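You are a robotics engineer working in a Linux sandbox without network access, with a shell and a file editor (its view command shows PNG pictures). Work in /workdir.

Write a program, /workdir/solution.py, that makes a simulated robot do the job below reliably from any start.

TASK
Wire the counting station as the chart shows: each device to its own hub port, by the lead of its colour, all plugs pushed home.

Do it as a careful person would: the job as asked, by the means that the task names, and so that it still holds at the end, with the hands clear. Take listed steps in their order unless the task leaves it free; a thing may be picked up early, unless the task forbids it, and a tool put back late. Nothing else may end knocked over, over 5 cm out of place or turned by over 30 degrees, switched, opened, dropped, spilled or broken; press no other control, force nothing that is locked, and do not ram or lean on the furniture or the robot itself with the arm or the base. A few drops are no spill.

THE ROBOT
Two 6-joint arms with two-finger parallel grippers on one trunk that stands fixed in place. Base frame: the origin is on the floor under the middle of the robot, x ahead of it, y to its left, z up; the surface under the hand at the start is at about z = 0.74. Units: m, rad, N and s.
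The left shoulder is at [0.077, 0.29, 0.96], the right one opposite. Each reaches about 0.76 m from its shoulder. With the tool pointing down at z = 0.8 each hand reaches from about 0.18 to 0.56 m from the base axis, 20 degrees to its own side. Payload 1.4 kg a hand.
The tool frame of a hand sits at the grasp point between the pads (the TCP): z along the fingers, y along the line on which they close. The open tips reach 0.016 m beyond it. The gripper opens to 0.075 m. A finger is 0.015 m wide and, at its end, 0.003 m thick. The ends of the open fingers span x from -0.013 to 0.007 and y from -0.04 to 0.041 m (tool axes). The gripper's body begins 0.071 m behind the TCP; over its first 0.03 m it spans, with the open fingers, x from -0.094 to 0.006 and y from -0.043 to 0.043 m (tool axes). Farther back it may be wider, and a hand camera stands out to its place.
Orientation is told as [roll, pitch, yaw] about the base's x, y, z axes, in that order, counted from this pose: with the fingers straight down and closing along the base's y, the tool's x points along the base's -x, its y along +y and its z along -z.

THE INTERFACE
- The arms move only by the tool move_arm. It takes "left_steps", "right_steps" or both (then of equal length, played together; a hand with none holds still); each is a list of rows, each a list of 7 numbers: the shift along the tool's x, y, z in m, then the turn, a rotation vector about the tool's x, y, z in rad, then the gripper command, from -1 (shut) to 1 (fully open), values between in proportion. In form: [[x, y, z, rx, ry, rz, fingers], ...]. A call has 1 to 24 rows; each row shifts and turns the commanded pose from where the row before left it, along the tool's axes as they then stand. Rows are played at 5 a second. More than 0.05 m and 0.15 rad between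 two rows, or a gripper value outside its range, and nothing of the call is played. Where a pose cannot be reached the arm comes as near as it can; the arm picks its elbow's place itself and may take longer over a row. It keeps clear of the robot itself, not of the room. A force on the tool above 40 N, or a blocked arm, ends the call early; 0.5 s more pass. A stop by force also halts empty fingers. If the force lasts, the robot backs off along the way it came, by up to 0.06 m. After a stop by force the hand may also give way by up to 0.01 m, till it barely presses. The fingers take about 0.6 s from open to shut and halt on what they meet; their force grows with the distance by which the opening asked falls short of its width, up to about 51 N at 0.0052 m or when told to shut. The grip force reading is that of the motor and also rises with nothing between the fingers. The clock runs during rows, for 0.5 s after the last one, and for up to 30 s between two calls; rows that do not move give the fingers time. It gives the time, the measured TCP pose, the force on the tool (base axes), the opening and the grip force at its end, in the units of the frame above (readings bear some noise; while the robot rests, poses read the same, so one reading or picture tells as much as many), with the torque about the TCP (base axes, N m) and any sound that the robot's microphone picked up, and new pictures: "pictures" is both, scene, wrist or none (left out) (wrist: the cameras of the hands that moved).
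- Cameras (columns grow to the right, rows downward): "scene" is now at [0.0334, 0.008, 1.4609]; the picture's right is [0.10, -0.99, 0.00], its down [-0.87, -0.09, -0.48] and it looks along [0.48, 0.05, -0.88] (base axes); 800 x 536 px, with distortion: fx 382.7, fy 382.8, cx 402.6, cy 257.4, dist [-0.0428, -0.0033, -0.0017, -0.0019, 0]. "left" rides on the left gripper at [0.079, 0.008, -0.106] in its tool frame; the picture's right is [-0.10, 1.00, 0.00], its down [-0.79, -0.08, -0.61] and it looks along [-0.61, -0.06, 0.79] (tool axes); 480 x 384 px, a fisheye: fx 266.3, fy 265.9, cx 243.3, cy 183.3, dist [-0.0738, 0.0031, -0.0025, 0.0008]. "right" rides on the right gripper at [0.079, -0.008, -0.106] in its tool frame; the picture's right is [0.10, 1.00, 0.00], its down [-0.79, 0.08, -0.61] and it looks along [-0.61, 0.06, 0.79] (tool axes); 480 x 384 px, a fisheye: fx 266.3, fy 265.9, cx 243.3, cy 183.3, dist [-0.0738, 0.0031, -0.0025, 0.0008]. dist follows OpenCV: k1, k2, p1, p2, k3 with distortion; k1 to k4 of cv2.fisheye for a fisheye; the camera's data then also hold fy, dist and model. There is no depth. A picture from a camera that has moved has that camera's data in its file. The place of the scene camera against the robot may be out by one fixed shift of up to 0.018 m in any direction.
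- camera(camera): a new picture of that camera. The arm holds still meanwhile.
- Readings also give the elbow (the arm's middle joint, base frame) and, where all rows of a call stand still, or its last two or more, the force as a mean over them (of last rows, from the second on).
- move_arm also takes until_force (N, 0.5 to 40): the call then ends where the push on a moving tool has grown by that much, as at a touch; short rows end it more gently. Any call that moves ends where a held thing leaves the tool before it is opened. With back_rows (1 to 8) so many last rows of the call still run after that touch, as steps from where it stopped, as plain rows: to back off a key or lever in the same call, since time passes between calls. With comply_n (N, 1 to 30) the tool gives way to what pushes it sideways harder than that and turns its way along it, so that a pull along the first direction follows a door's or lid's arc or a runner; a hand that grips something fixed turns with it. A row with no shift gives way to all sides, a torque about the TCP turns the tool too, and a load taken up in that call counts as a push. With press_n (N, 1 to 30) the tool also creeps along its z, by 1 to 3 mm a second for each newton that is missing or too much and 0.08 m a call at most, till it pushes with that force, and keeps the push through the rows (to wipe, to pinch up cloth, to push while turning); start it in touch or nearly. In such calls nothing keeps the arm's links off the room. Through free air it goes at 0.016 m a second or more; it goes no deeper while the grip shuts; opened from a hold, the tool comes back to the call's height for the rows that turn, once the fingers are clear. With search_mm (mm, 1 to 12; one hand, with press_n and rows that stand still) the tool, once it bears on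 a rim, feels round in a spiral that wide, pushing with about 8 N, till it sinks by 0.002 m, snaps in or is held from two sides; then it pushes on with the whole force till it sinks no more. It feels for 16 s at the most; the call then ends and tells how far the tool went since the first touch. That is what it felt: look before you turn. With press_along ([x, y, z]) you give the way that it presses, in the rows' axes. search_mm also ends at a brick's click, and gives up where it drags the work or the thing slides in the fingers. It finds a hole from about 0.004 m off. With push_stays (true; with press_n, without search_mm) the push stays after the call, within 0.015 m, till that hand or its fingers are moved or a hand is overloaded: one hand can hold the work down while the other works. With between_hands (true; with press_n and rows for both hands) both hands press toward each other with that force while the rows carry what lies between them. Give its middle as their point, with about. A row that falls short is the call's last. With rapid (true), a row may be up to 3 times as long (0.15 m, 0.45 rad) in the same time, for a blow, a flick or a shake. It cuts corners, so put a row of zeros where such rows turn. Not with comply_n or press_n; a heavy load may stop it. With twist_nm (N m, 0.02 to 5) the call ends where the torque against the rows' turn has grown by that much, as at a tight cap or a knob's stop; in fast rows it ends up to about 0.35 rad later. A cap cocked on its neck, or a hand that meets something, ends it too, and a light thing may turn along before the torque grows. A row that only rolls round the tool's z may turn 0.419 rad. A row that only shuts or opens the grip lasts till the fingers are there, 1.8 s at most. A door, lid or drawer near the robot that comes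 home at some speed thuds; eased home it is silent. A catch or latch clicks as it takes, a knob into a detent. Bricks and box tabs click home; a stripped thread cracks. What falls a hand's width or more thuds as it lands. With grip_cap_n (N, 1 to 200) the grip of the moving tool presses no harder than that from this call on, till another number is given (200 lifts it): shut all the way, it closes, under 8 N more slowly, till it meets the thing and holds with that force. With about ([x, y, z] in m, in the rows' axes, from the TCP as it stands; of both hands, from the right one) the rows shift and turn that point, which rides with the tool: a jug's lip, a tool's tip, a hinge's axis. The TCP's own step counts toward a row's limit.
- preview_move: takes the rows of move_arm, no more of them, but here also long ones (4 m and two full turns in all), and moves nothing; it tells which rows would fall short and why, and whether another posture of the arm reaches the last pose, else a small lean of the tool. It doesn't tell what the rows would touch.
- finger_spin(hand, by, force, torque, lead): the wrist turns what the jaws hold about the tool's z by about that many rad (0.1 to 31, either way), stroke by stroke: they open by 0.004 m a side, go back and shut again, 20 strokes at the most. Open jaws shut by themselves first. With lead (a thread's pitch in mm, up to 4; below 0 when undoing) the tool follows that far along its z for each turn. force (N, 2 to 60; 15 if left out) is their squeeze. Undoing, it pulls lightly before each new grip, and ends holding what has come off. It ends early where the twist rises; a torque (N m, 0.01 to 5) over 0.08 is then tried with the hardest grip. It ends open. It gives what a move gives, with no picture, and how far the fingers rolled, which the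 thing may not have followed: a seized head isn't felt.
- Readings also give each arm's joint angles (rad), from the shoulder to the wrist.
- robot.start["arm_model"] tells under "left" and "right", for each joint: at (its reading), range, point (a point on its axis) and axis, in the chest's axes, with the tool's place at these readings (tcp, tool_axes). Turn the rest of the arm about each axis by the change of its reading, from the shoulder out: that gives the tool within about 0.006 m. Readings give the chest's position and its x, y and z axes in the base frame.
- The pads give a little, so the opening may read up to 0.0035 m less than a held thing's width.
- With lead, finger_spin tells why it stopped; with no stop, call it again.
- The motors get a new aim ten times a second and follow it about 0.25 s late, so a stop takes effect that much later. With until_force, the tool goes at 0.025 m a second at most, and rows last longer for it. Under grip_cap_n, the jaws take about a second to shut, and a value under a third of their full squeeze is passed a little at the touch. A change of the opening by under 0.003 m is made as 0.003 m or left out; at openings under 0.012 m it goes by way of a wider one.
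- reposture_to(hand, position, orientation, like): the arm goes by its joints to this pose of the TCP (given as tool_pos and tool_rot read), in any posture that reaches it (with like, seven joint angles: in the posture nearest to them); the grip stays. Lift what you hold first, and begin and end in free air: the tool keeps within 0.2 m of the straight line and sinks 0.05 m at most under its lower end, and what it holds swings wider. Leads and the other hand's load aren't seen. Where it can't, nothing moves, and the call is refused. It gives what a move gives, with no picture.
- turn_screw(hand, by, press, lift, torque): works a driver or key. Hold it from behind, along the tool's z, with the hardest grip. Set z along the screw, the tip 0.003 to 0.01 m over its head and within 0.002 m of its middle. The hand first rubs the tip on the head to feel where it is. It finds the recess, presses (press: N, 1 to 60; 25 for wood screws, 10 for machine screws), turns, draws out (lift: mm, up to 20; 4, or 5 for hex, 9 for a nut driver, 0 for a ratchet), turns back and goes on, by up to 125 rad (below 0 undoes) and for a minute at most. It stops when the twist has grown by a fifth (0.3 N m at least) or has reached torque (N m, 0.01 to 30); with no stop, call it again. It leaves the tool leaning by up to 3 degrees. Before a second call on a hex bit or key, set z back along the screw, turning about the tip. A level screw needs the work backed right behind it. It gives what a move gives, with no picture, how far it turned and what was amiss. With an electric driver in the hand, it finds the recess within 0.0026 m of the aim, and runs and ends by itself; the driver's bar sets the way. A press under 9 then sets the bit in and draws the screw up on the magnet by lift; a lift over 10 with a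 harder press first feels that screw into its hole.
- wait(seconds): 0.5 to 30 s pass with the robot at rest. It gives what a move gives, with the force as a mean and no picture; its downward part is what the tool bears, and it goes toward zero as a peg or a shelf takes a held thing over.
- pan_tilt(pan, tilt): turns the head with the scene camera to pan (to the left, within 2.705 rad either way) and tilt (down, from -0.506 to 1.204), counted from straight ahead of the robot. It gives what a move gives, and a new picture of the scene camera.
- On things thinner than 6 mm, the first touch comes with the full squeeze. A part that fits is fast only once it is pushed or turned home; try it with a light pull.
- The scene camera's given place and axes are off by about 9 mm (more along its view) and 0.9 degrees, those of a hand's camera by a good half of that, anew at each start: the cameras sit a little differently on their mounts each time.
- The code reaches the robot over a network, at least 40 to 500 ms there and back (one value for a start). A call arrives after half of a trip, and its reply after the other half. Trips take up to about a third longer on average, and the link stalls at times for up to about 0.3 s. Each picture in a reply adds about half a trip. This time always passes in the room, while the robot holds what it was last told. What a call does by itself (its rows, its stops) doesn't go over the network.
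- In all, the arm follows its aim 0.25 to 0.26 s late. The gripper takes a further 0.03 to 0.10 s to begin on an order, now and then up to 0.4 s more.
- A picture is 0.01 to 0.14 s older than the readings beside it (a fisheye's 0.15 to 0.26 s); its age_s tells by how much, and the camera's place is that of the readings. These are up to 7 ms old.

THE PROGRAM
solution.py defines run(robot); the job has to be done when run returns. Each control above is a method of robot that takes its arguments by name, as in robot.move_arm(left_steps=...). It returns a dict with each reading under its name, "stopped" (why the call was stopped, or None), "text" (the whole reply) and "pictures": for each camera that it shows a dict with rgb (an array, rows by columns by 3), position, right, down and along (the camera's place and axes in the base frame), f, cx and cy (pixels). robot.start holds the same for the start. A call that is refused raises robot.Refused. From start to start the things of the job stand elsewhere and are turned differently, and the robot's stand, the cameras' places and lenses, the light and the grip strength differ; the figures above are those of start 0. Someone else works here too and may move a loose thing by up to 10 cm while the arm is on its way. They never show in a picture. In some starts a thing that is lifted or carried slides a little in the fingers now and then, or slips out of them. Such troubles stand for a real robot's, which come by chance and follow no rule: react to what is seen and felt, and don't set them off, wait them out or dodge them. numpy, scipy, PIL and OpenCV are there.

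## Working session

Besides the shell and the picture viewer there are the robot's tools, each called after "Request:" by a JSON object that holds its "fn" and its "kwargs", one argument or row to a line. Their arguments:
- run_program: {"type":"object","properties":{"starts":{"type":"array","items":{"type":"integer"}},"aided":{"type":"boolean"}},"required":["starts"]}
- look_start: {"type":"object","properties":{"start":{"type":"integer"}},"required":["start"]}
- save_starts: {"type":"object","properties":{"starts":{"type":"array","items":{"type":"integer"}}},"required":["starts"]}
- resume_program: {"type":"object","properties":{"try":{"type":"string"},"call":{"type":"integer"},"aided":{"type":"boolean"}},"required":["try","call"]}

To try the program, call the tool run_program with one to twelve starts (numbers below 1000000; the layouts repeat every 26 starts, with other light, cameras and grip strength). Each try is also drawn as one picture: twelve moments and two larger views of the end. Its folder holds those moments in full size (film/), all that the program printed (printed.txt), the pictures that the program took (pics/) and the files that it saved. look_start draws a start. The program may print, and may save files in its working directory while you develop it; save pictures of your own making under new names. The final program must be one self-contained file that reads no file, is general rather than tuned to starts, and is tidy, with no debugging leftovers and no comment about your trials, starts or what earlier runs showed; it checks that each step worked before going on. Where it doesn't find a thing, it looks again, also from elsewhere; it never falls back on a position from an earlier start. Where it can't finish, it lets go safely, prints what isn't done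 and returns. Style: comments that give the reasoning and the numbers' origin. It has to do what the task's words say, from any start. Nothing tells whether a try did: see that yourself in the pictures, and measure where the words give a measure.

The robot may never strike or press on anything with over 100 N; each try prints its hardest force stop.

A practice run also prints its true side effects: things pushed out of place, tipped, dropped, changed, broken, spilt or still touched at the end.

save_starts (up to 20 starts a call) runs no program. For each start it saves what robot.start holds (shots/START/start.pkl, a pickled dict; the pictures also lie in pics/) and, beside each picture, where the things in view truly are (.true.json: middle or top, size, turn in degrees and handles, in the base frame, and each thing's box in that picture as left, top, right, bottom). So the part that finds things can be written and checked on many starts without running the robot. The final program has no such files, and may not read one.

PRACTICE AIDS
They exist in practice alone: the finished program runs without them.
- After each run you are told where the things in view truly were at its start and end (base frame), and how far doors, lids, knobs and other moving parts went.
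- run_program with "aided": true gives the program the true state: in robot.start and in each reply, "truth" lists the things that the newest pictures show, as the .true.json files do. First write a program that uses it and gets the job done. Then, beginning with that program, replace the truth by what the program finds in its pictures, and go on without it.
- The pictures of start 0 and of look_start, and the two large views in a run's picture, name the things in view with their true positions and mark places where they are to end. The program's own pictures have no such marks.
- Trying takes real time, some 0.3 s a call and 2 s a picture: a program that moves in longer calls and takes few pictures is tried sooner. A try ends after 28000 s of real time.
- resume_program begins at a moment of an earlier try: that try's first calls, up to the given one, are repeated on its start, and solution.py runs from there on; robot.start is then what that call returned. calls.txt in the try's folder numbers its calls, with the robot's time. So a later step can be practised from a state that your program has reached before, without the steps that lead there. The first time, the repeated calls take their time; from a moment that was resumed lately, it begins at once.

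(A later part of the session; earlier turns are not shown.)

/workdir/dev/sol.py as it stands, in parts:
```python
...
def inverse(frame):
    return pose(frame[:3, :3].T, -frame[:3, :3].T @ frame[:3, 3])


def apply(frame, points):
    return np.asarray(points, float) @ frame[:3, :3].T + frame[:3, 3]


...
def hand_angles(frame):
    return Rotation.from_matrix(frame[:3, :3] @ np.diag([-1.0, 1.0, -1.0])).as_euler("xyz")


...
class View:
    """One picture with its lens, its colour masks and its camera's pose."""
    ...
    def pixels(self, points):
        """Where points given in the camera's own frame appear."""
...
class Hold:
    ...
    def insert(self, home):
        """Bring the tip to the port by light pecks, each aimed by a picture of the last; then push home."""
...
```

View /workdir/tmp/a.png

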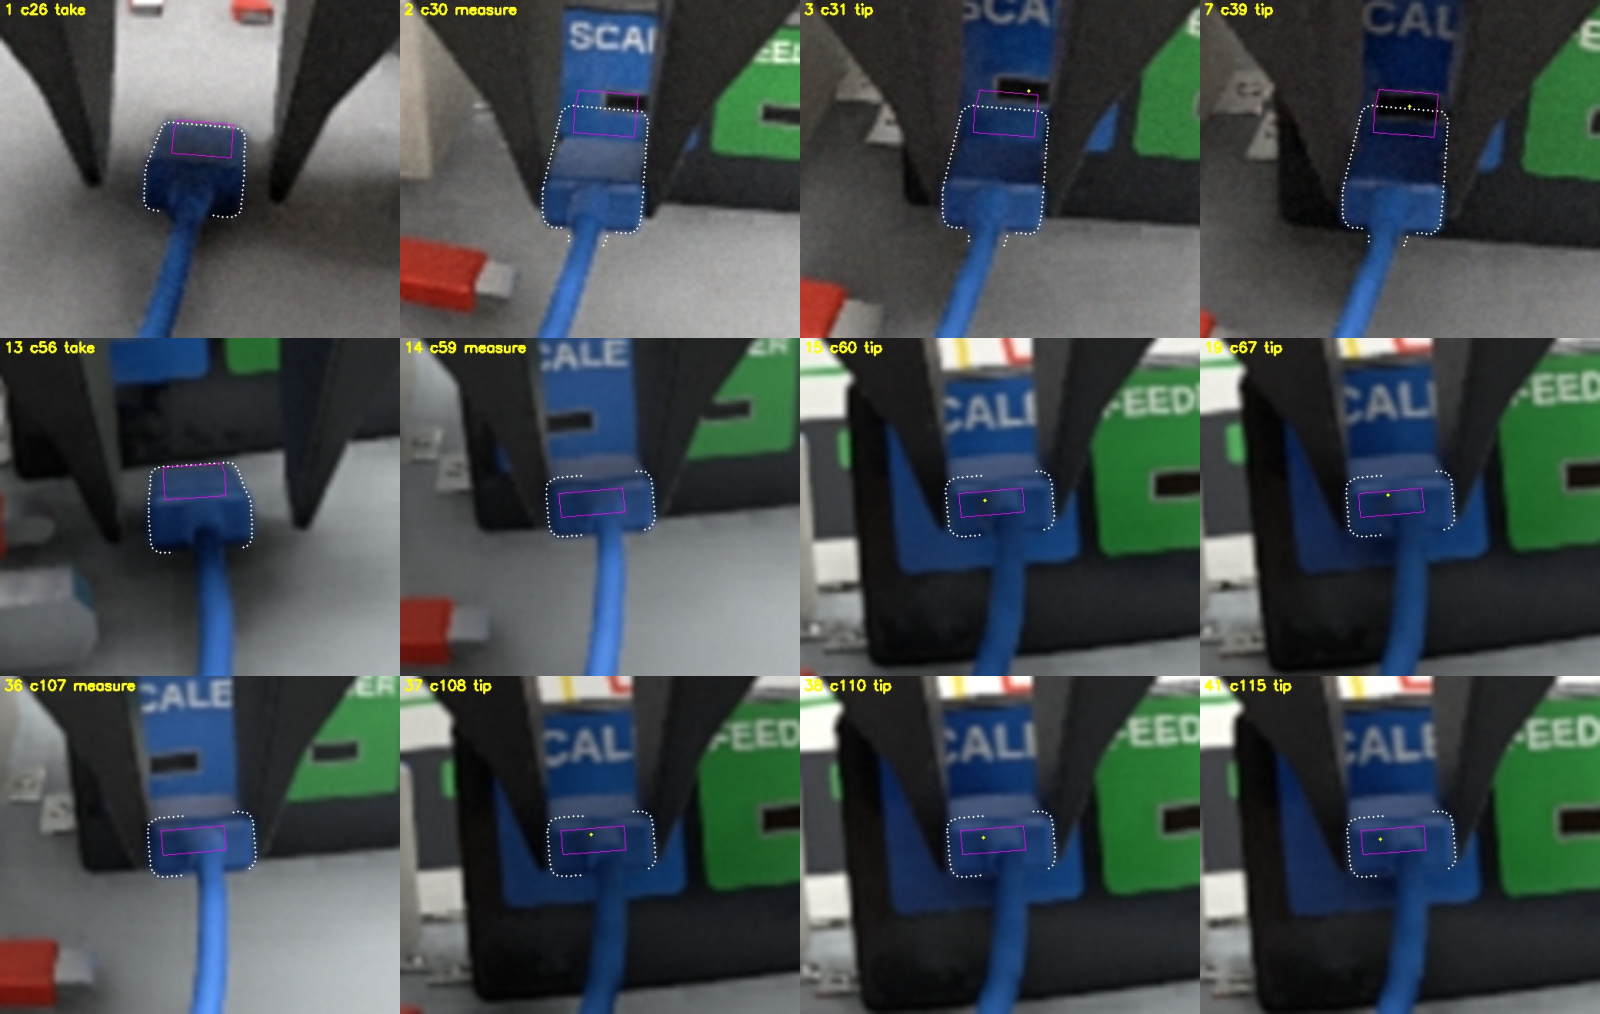

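```bash
cd /workdir; ls runs/015_start3/top_* | cat -n | awk '{printf "%s:%s ",$1-1,substr($2,21,3)}'; python3 - <<'E'
import glob,cv2,numpy as np
T=[cv2.imread('runs/015_start3/top_%03d.jpg'%i) for i in (648,666,679,701,705,744,758,771)]
import os
F=[f for f in sorted(glob.glob('runs/015_start3/top_*')) if int(f[-7:-4])>771][:2]
T+=[cv2.imread(f) for f in F]
cv2.imwrite('tmp/a.png',np.vstack([np.hstack(T[i:i+2]) for i in range(0,len(T),2)]))
E
grep -v "sees fish None\|not in sight" runs/015_start3/printed.txt | cut -c1-190 | awk '$1>812 || $1~/[a-z]/' | grep -v "^red\|^blue\|^yellow" | head -30
```

```text
0:021 1:051 2:099 3:151 4:202 5:215 6:269 7:321 8:353 9:403 10:452 11:478 12:528 13:552 14:599 15:648 16:666 17:679 18:701 19:705 20:709 21:713 22:717 23:721 24:740 25:744 26:758 27:771 28:824 29:846 30:850 31:861 32:865 33:876 34:895 35:914 36:933 37:952 38:971 39:990  813  1824     tip barrel [-17.9  -1.    0.7] rpy [-0.9  4.9  0.1] F [-12.1  -0.7   7.5] marks 109
 815  1828     tip barrel [-18.3  -0.8   0.7] rpy [-1.   5.  -0.2] F [-9.4 -0.9  6.4] marks 106
 817  1833     tip barrel [-19.1  -0.5   0.9] rpy [-1.   5.4 -0. ] F [-11.   -1.3  10.3] marks 108
green barrel plug: the tip does not find the port
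 824  1843 SURVEY home [1, 2, 5, 7]
 824  1843   sees radi None green barrel( -76, 319, -32) s347 f0.79 m0.81
 828  1852   took left pitch -0.76 green barrel( -77, 317, -31) s231 f0.82 m0.50 w 9.8 held [-8.8  0.  25.2] [180.  -44.1 180. ] end in plug [-16.3   0.   -3. ]
 831  1860   measured [-7.   0.8 30.2] [-179.9  -56.7  179.6] m0.86 end in plug [-18.5  -0.7  -2.3]
 832  1864     tip barrel [-9.4 -1.6 -0.7] rpy [-0.4  0.5 -0. ] F [0.3 0.1 0.5] marks 102
 834  1868     tip barrel [4.6 1.  2.7] rpy [-0.2 -0.4 -0. ] F [-1.4  0.1  0.3] marks 107
 835  1871     tip barrel [5.3 0.9 1.2] rpy [ 0.1  0.2 -0.1] F [-12.1  -0.6   3.7] marks 107
 836  1875     tip barrel [4.9 1.  0.9] rpy [0.2 0.4 0.2] F [-9.3  0.5  1.7] marks 103
 837  1881     tip barrel [5.2 0.8 1.4] rpy [ 0.2  0.3 -0.1] F [-9.9  0.   1.4] marks 105
 838  1887    ! move_arm stopped in row 24 (left hand): the arm was blocked; the commanded pose is now the measured one None []
 839  1887     tip barrel [-4.9  0.6 -1.1] rpy [0.3 2.4 0. ] F [-0.6  0.3  1. ] marks 106
green barrel plug: the plug does not go home
 846  1897 SURVEY home [1, 2, 5, 7]
 846  1897   sees radi None green barrel( -88, 314, -28) s357 f0.78 m0.90
green barrel plug: the plug is not where it was seen
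 850  1906 SURVEY home [1, 2, 5, 7]
 850  1906   sees radi green flat^( -90, 313, -23) s241 f0.51 m0.59 None
 851  1910   sees fish green flat^( -91, 312, -22) s251 f0.62 m0.75 None
 861  1934 SURVEY home [1, 2, 5, 7]
 861  1934   sees radi None green barrel( -88, 314, -26) s361 f0.78 m0.91
green barrel plug: the plug is not where it was seen
 865  1943 SURVEY home [1, 2, 5, 7]
 865  1943   sees radi None None
 872  1963   sees fish green flat^( -91, 312, -22) s246 f0.61 m0.72 None
 872  1963   detour left pitch -0.6 rev False roll 0 -> green flat( -70, 310, -60) s0 f0.00 m0.00
green flat plug: the plug is not where it was seen
```

View /workdir/tmp/a.png

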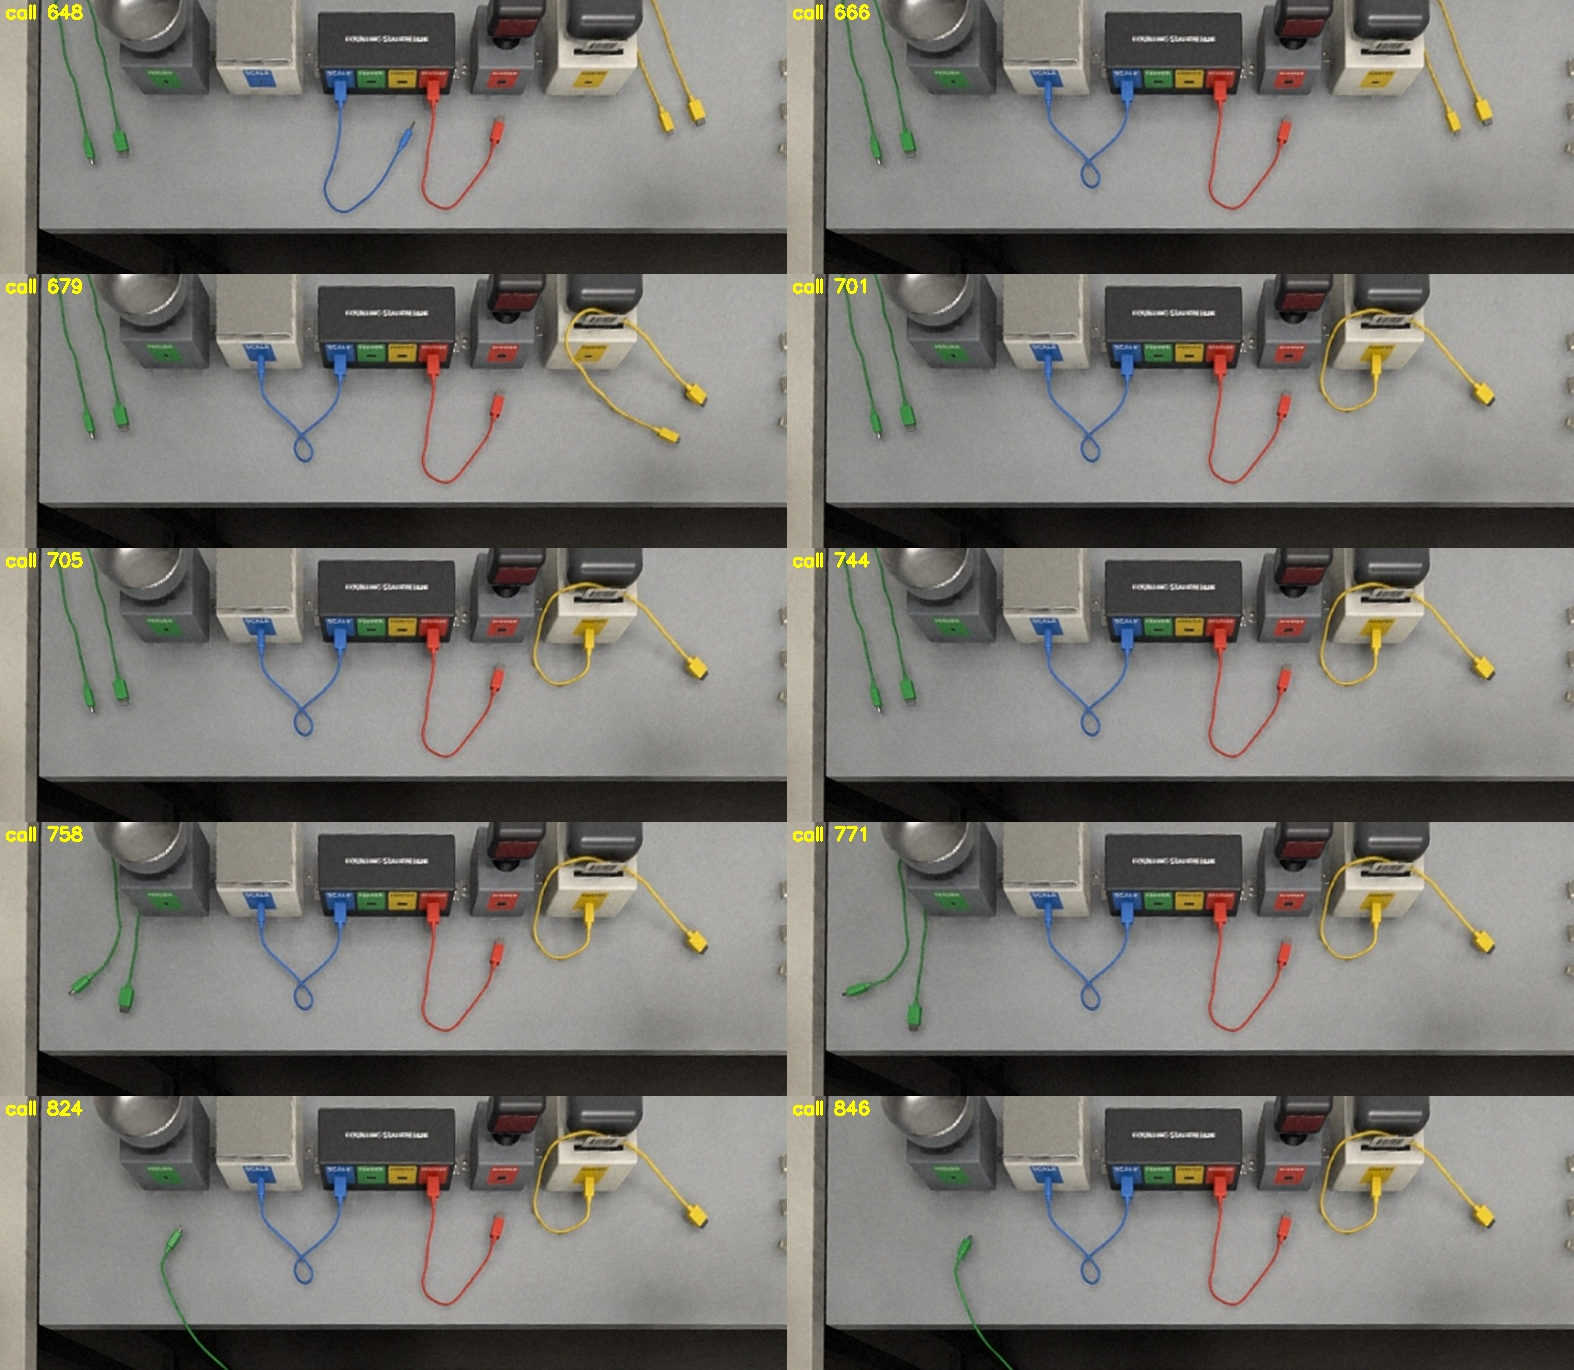

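```bash
cd /workdir; cat > tmp/tint.py <<'E'
import sys,pickle; sys.path.insert(0,'/workdir/dev')
from sol import *
run='runs/015_start3'
REC=pickle.load(open(run+'/rec.pkl','rb'))
def load(r):
    p=dict(r['lens']);p['rgb']=cv2.imread('%s/pics/%03d_%s.png'%(run,r['call'],r['side']))[:,:,::-1].copy()
    v=View(p);v.pose=r['pose'];return v
rows=[]
for call,col in ((25,'blue'),(155,'blue'),(273,'red'),(357,'red'),(651,'blue'),(683,'yellow'),(775,'green'),(827,'green')):
    r=[r for r in REC if r['call']<=call][-1];v=load(r)
    u=v.pixels(apply(inverse(r['mount']),[0.002,0,0.016])).astype(int)
    c=lambda im:cv2.resize(im[u[1]-35:u[1]+30,u[0]-45:u[0]+45][::-1,::-1],None,fx=4,fy=4,interpolation=cv2.INTER_NEAREST)
    t=v.tints[col];m=np.zeros(t.shape+(3,),np.uint8);m[t>0.4]=(0,0,120);m[t>0.6]=(0,140,140);m[t>1]=255
    rows.append(np.hstack([c(v.lens['rgb'][:,:,::-1]),c(m)]))
cv2.imwrite('tmp/a.png',np.vstack([np.hstack(rows[i:i+2]) for i in range(0,8,2)]))
for r in REC:
    if r['call'] in (30,59,224): print(r['call'],r['tool'][:3,3],hand_angles(r['tool']))
E
python3 tmp/tint.py; sed -n '220,226p' runs/015_start3/calls.txt
```

```text
220 483.4 s move_arm
221 489.0 s move_arm
222 490.5 s move_arm
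223 493.3 s move_arm
224 493.5 s camera
225 496.3 s move_arm
226 497.4 s move_arm[ WARN:0@0.354] global loadsave.cpp:275 findDecoder imread_('runs/015_start3/pics/025_right.png'): can't open/read file: check file path/integrity
Traceback (most recent call last):
  File "/workdir/tmp/tint.py", line 10, in <module>
    r=[r for r in REC if r['call']<=call][-1];v=load(r)
                                                ~~~~^^^
  File "/workdir/tmp/tint.py", line 6, in load
    p=dict(r['lens']);p['rgb']=cv2.imread('%s/pics/%03d_%s.png'%(run,r['call'],r['side']))[:,:,::-1].copy()
                               ~~~~~~~~~~~~~~~~~~~~~~~~~~~~~~~~~~~~~~~~~~~~~~~~~~~~~~~~~~~^^^^^^^^^^
TypeError: 'NoneType' object is not subscriptable
```

View /workdir/tmp/a.png

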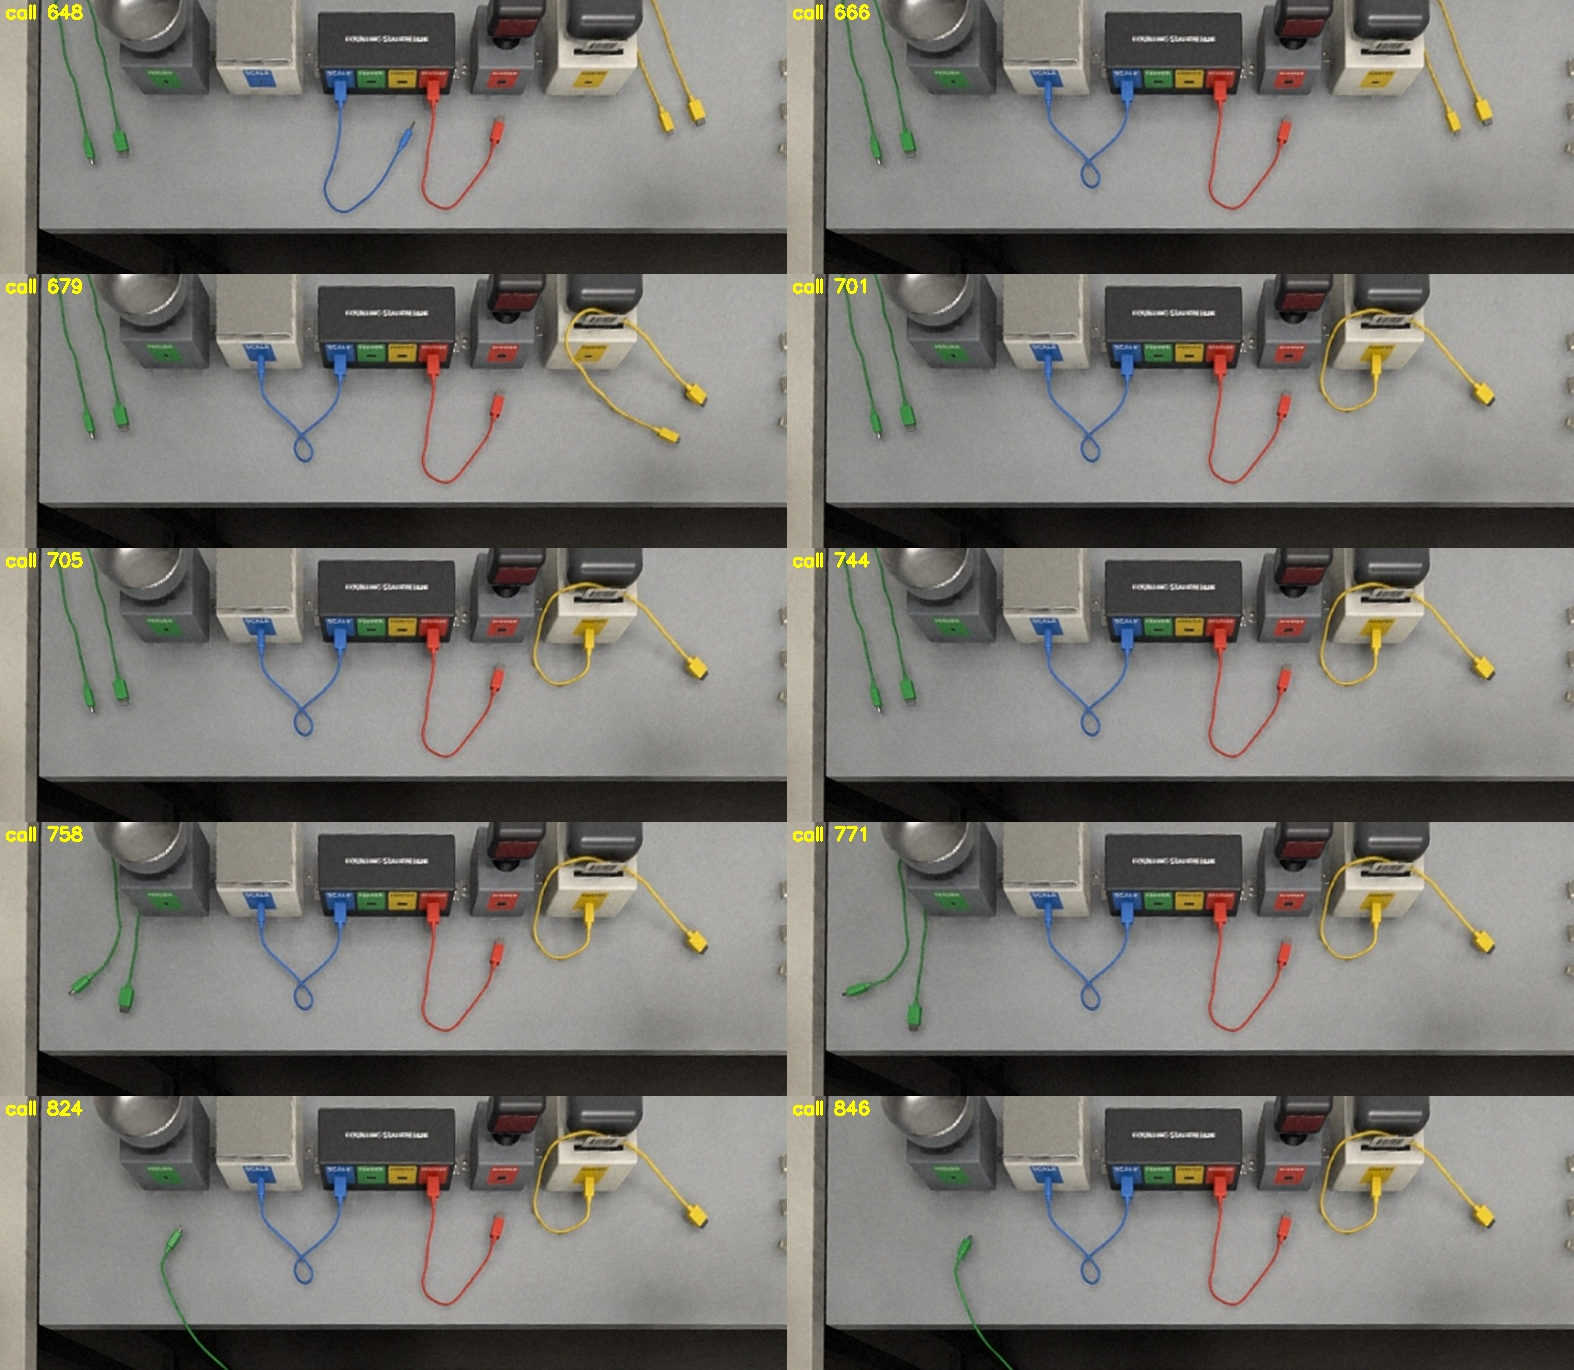

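```bash
cd /workdir; ls; ls dev tmp runs; wc -l dev/*.py harness.py; cat dev/p1_base.py
```

```text
dev
pics
runs
shots
solution.py
start0
tmp
dev:
__pycache__
build.sh
harness.py
lib0.py
p1_base.py
p2_arm.py
p3_plug.py
p4_hold.py
p5_job.py
sol.py

runs:
002_start1
003_start0
004_start0
004_start3
005_start3
006_start1
007_start1
008_start1
008_start2
009_start3
010_start2
010_start3
011_start3
012_start3
013_start3
014_start3
015_start3

tmp:
a.png
b.png
ba.py
blobs.py
boxes.py
crop.py
det.py
dims.py
dims2.py
exp_insert.py
gfit.py
kfit.py
kp.py
lag.py
lag2.py
lay.py
m.png
ortho.py
plan.py
prev.py
reach.py
reach2.py
sat.py
sheet.py
t1.py
tint.py
top_000.jpg
tops.py
    98 dev/harness.py
    74 dev/lib0.py
   305 dev/p1_base.py
   345 dev/p2_arm.py
   208 dev/p3_plug.py
   167 dev/p4_hold.py
   270 dev/p5_job.py
  1295 dev/sol.py
  2762 total
from itertools import product

import cv2
import numpy as np
from scipy.ndimage import map_coordinates
from scipy.spatial import cKDTree
from scipy.spatial.transform import Rotation

# ---------------------------------------------------------------------------
# The station. Its frame lies on the table under the middle of the hub's front:
# x runs into the devices, y to the left, z up. The devices are bolted down with
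# their fronts in one plane. Sizes are measured from rectified hand pictures.
# ---------------------------------------------------------------------------
TABLE_Z = 0.74
LABEL_SIZE = (0.0397, 0.0408)   # each port sits in a label of its lead's colour
LABEL_DEPTH = 0.0005    # a label's thickness; from above, its upper edge is seen at the back
LABEL_Z = 0.040         # height of a label's middle
PORT_Z = 0.034          # height of a port's middle
PORTS = [               # name, y, the plug that it takes
    ("feeder", 0.3172, "barrel"), ("scale", 0.1806, "jack"),
    ("hub", 0.066, "flat"), ("hub", 0.022, "flat"),
    ("hub", -0.022, "flat"), ("hub", -0.066, "flat"),
    ("scanner", -0.1651, "square"), ("printer", -0.2904, "slim")]
DEVICES = np.array([    # boxes as x from, x to, y from, y to, height
    (0, 0.10, 0.270, 0.364, 0.066), (-0.003, 0.105, 0.262, 0.372, 0.118),       # feeder and its bowl
    (0, 0.11, 0.125, 0.236, 0.075), (0, 0.07, -0.090, 0.090, 0.066),            # scale, hub
    (0, 0.07, -0.204, -0.126, 0.066), (0.012, 0.068, -0.190, -0.140, 0.142),    # scanner and its head
    (0, 0.11, -0.341, -0.240, 0.066), (0.030, 0.11, -0.340, -0.240, 0.105)])    # printer and its roll
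COLOURS = {             # hue from, hue to, least saturation (about half of a plug's own; the table has under 0.1)
    "red": (-28, 20, 0.36), "yellow": (33, 72, 0.40), "green": (88, 168, 0.27), "blue": (192, 255, 0.33)}


class Trouble(Exception):
    """A step did not work; the caller may try it afresh."""


# ---------------------------------------------------------------------------
# Poses: 4 x 4 matrices. A twist is a shift followed by a rotation vector.
# ---------------------------------------------------------------------------
def turn(vector):
    return cv2.Rodrigues(np.asarray(vector, float))[0]


def rotvec(matrix):
    return Rotation.from_matrix(matrix).as_rotvec()


def pose(rotation=np.eye(3), place=(0, 0, 0)):
    out = np.eye(4)
    out[:3, :3], out[:3, 3] = rotation, place
    return out


def shift(x, y, z):
    return pose(place=(x, y, z))


def inverse(frame):
    return pose(frame[:3, :3].T, -frame[:3, :3].T @ frame[:3, 3])


def apply(frame, points):
    return np.asarray(points, float) @ frame[:3, :3].T + frame[:3, 3]


def twist_pose(twist):
    return pose(turn(twist[3:]), twist[:3])


def pose_twist(frame):
    return np.r_[frame[:3, 3], rotvec(frame[:3, :3])]


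def euler(roll, pitch, yaw):
    return turn([0, 0, yaw]) @ turn([0, pitch, 0]) @ turn([roll, 0, 0])


def hand_axes(roll, pitch, yaw):
    return euler(roll, pitch, yaw) @ np.diag([-1.0, 1.0, -1.0])


def hand_angles(frame):
    return Rotation.from_matrix(frame[:3, :3] @ np.diag([-1.0, 1.0, -1.0])).as_euler("xyz")


def raised(frame, height):
    """The pose moved straight up to that height, unless it is higher already."""
    return shift(0, 0, max(0, height - frame[2, 3])) @ frame


def heading(frame):
    return np.arctan2(frame[1, 0], frame[0, 0])


def wrap(angle):
    return (angle + np.pi) % (2 * np.pi) - np.pi


def unit(vectors):
    return vectors / (np.linalg.norm(vectors, axis=-1, keepdims=True) + 1e-12)


# ---------------------------------------------------------------------------
# Pictures
# ---------------------------------------------------------------------------
def sample(image, pixels):
    """Bilinear values of a one-channel image; 0 outside of it."""
    return map_coordinates(image, [pixels[..., 1], pixels[..., 0]], order=1)


class View:
    """One picture with its lens, its colour masks and its camera's pose."""

    def __init__(self, picture):
        self.lens = picture
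        axes = np.array([picture["right"], picture["down"], picture["along"]]).T
        self.told = pose(Rotation.from_matrix(axes).as_matrix(), picture["position"])
        self.pose = self.told
        rgb = picture["rgb"].astype(np.float32)
        # Most of what is in view is grey, which gives the camera's colour cast.
        top, low = rgb.max(2), rgb.min(2)
        grey = rgb[(top > 60) & (top < 240) & (top - low < 0.3 * top)]
        if len(grey):
            rgb /= np.median(grey / grey.mean(1, keepdims=True), axis=0)
        self.rgb = rgb
        smooth = cv2.GaussianBlur(rgb, (0, 0), 0.6)
        hue, saturation, self.value = cv2.split(cv2.cvtColor(smooth / 255, cv2.COLOR_RGB2HSV))
        saturation *= saturation * self.value > 0.075       # the grain of dark things is no colour
        self.tints = {colour: saturation / least * ((hue - a) % 360 < b - a)
                      for colour, (a, b, least) in COLOURS.items()}
        self.masks = {colour: (tint > 1).astype(np.float32) for colour, tint in self.tints.items()}

    def pixels(self, points):
        """Where points given in the camera's own frame appear."""
        lens, (x, y, z) = self.lens, np.moveaxis(np.asarray(points, float), -1, 0)
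        d = lens["dist"]
        if lens["model"] == "fisheye":
            radius = np.hypot(x, y) + 1e-12
            angle = np.arctan2(radius, z)
            scale = angle * np.polyval([d[3], d[2], d[1], d[0], 1], np.minimum(angle, 1.6) ** 2) / radius
            u, v = x * scale, y * scale
        else:
            x, y = x / z, y / z
            r2 = np.minimum(x * x + y * y, 2.5)
            scale = np.polyval([d[4], d[1], d[0], 1], r2)
            u = x * scale + 2 * d[2] * x * y + d[3] * (r2 + 2 * x * x)
            v = y * scale + d[2] * (r2 + 2 * y * y) + 2 * d[3] * x * y
        return np.stack([lens["f"] * u + lens["cx"], lens["fy"] * v + lens["cy"]], -1)

    def project(self, points):
        return self.pixels(apply(inverse(self.pose), points))

    def rays(self, pixels):
        lens = self.lens
        matrix = np.array([[lens["f"], 0, lens["cx"]], [0, lens["fy"], lens["cy"]], [0, 0, 1]])
        undo = cv2.fisheye.undistortPoints if lens["model"] == "fisheye" else cv2.undistortPoints
        flat = undo(np.asarray(pixels, float).reshape(-1, 1, 2), matrix, np.array(lens["dist"], float))
        return np.c_[flat[:, 0], np.ones(len(flat))] @ self.pose[:3, :3].T

    def on_level(self, pixels, height):
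        """The points at that height which these pixels show."""
        rays = self.rays(pixels)
        return self.pose[:3, 3] + rays * (height - self.pose[2, 3]) / rays[:, 2:]

    def sees(self, pixels, margin=3):
        rows, columns = self.value.shape
        return np.all((pixels > margin) & (pixels < [columns - 1 - margin, rows - 1 - margin]), axis=-1)

    def edges(self, mask, pixels, normals, reach):
        """How far along each normal the mask ends, to a part of a pixel; NaN for no edge."""
        steps = np.arange(-reach - 1, reach + 1.01, 0.5)
        inside = sample(mask, pixels[:, None] + steps[:, None] * normals[:, None]) > 0.5
        distance = np.where(inside[:, :-1] & ~inside[:, 1:], np.abs(steps[:-1]), np.inf)
        coarse = steps[distance.argmin(1)]
        # The edge lies where the colour is half way from the inner to the outer one.
        fine = coarse[:, None] + np.arange(-2.25, 2.3, 0.25)
        line = pixels[:, None] + fine[..., None] * normals[:, None]
        colours = np.stack([sample(self.rgb[..., c], line) for c in range(3)], -1)
        contrast = colours[:, 0] - colours[:, -1]
        power = (contrast ** 2).sum(1)
        share = ((colours - colours[:, -1:]) * contrast[:, None]).sum(2) / (power[:, None] + 1e-6)
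        found = fine[:, 0] + 0.25 * (np.clip(share, 0, 1).sum(1) - 0.5)
        good = np.isfinite(distance.min(1)) & (power > 20 ** 2) & self.sees(line[:, 0]) & self.sees(line[:, -1])
        return np.where(good, found, np.nan)


def slopes(function, steps):
    """Numerical Jacobian of a function of a vector at zero, and its value there."""
    value = function(np.zeros(len(steps)))
    return np.stack([(function(row) - value) / h for row, h in zip(np.diag(steps), steps)], -1), value


TWIST_STEPS = np.array([1e-5] * 3 + [1e-4] * 3)


# ---------------------------------------------------------------------------
# The labels, as marks that tell where a camera truly is
# ---------------------------------------------------------------------------
class Station:
    def __init__(self, frame, colours):
        self.frame = frame          # in the robot's base frame, as the head camera has it
        self.colours = colours      # of the labels, in the order of PORTS
        along = np.linspace(-0.4, 0.4, 13)
        rim = [(t, s / 2, 0, s) for s in (1, -1) for t in along] + [(s / 2, t, s, 0) for s in (1, -1) for t in along]
        rim = np.array(rim)
        self.rims = [np.c_[(rim[:, 1] + 0.5) * LABEL_DEPTH, [y, LABEL_Z] + rim[:, :2] * LABEL_SIZE]
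                     for _, y, _ in PORTS]
        self.outward = np.c_[0 * rim[:, 0], rim[:, 2:]]

    def align(self, view):
        """Swing the camera until the labels fall on their colours; good to a few pixels."""
        masks = {colour: cv2.GaussianBlur(mask, (0, 0), 2) for colour, mask in view.masks.items()}
        rims = np.array(self.rims)[:, ::3]
        points = apply(inverse(view.pose), np.stack([rims - 0.006 * self.outward[::3],
                                                     rims + 0.006 * self.outward[::3]], 1))
        best = np.zeros(3)
        for spacing, count in ((0.03, (6, 6, 2)), (0.01, (3, 3, 5))):
            grid = np.stack(np.meshgrid(*[np.arange(-n, n + 1) for n in count]), -1).reshape(-1, 3)
            swings = best + grid * spacing
            pixels = view.pixels(np.einsum("lspi,nij->lsnpj", points, Rotation.from_rotvec(swings).as_matrix()))
            score = sum(sample(masks[colour], at[0]).sum(1) - 0.5 * sample(masks[colour], at[1]).sum(1)
                        for colour, at in zip(self.colours, pixels))
            best = swings[score.argmax()]
        view.pose = view.pose @ pose(turn(best))

    def locate(self, view, doubt, hidden=None):
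        """Fit view.pose to the labels' edges, given the covariance of its present value.

        Returns what the picture alone says about the pose (information matrix and
        gradient), and the number of edge points that agree.
        """
        expected, prior = view.pose, np.linalg.inv(doubt)
        spread = view.lens["f"] * np.sqrt(np.trace(doubt[:3, :3]) / 0.18 ** 2 + np.trace(doubt[3:, 3:]))
        if spread > 14:
            self.align(view)
        for reach in ((9, 6, 3, 2) if spread > 4 else (5, 3, 2)):
            points, targets, normals = [np.zeros((0, 3))], [np.zeros((0, 2))], [np.zeros((0, 2))]
            for colour, rim in zip(self.colours, self.rims):
                pixels = view.project(rim)
                if np.ptp(pixels, axis=0).min() < 7 or not view.sees(pixels).any():
                    continue
                tangent = unit(view.project(rim + 1e-3 * np.cross(self.outward, [1, 0, 0])) - pixels)
                normal = tangent[:, ::-1] * [1, -1]
                normal *= np.sign(((pixels - pixels.mean(0)) * normal).sum(1))[:, None]
                found = view.edges(view.masks[colour], pixels, normal, reach)
                good = np.isfinite(found)
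                if hidden is not None:
                    good &= sample(hidden, pixels) < 0.5
                points.append(rim[good])
                targets.append((pixels + found[:, None] * normal)[good])
                normals.append(normal[good])
            points, targets, normals = map(np.concatenate, (points, targets, normals))
            if len(points) < 20:
                view.pose = expected
                return np.zeros((6, 6)), np.zeros(6), 0
            for _ in range(3):
                jacobian, miss = slopes(lambda twist: (
                    (view.pixels(apply(inverse(view.pose @ twist_pose(twist)), points)) - targets) * normals).sum(1),
                    TWIST_STEPS)
                # Neighbouring edge points err together, so each counts as good to 0.6 px only.
                weight = 1 / (1 + (miss / (0.25 * reach)) ** 2) / 0.6 ** 2
                information, gradient = jacobian.T @ (weight[:, None] * jacobian), jacobian.T @ (weight * miss)
                step = -np.linalg.solve(information + prior,
                                        gradient + prior @ pose_twist(inverse(expected) @ view.pose))
                view.pose = view.pose @ twist_pose(step)
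        return information, gradient + information @ step, int((np.abs(miss) < 0.8).sum())


def find_station(view):
    """The station in a head picture: the row of label-sized patches with the ports' spacing."""
    patches = []
    for colour, mask in view.masks.items():
        solid = cv2.morphologyEx(cv2.morphologyEx(mask, cv2.MORPH_CLOSE, np.ones((3, 3))),
                                 cv2.MORPH_OPEN, np.ones((4, 4)))
        for outline in cv2.findContours(solid.astype(np.uint8), cv2.RETR_EXTERNAL, cv2.CHAIN_APPROX_NONE)[0]:
            points = view.on_level(outline[:, 0], TABLE_Z + LABEL_Z)[:, :2]
            if 0.025 < np.ptp(points[:, 1]) < 0.06 and np.ptp(points[:, 0]) < 0.06:
                patches.append((colour, (points.min(0) + points.max(0)) / 2))
    places = np.array([place for _, place in patches]).reshape(-1, 2)
    offsets = np.array([y for _, y, _ in PORTS])
    best = (np.inf, None, None)
    for place in places:
        for offset in offsets:
            for yaw in np.arange(-0.4, 0.41, 0.02):
                left = np.array([-np.sin(yaw), np.cos(yaw)])
                gaps = np.linalg.norm((place + np.outer(offsets - offset, left))[:, None] - places, axis=2)
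                cost = np.minimum(gaps.min(1), 0.02).sum()
                if cost < best[0]:
                    best = (cost, pose(euler(0, 0, yaw), [*(place - offset * left), TABLE_Z]), gaps)
    _, frame, gaps = best
    if frame is None or (gaps.min(1) < 0.016).sum() < 6:
        return None
    # A label's colour is the one that fills most of it, even if a lead runs across.
    view.pose = inverse(frame) @ view.told
    spots = np.stack(np.meshgrid([0], *[np.linspace(-0.012, 0.012, 7)] * 2), -1).reshape(-1, 3)
    colours = [max(COLOURS, key=lambda c: sample(view.masks[c], view.project(spots + [0, y, LABEL_Z])).sum())
               for y in offsets]
    if not sorted(colours[2:6]) == sorted(colours[:2] + colours[6:]) == sorted(COLOURS):
        return None
    station = Station(frame, colours)
    station.locate(view, HEAD_DOUBT)
    return station


HEAD_DOUBT = np.diag([0.01] * 3 + [0.012] * 3) ** 2    # the head camera's told pose: about 1 cm and 0.7 degreeswc: harness.py: No such file or directory
```

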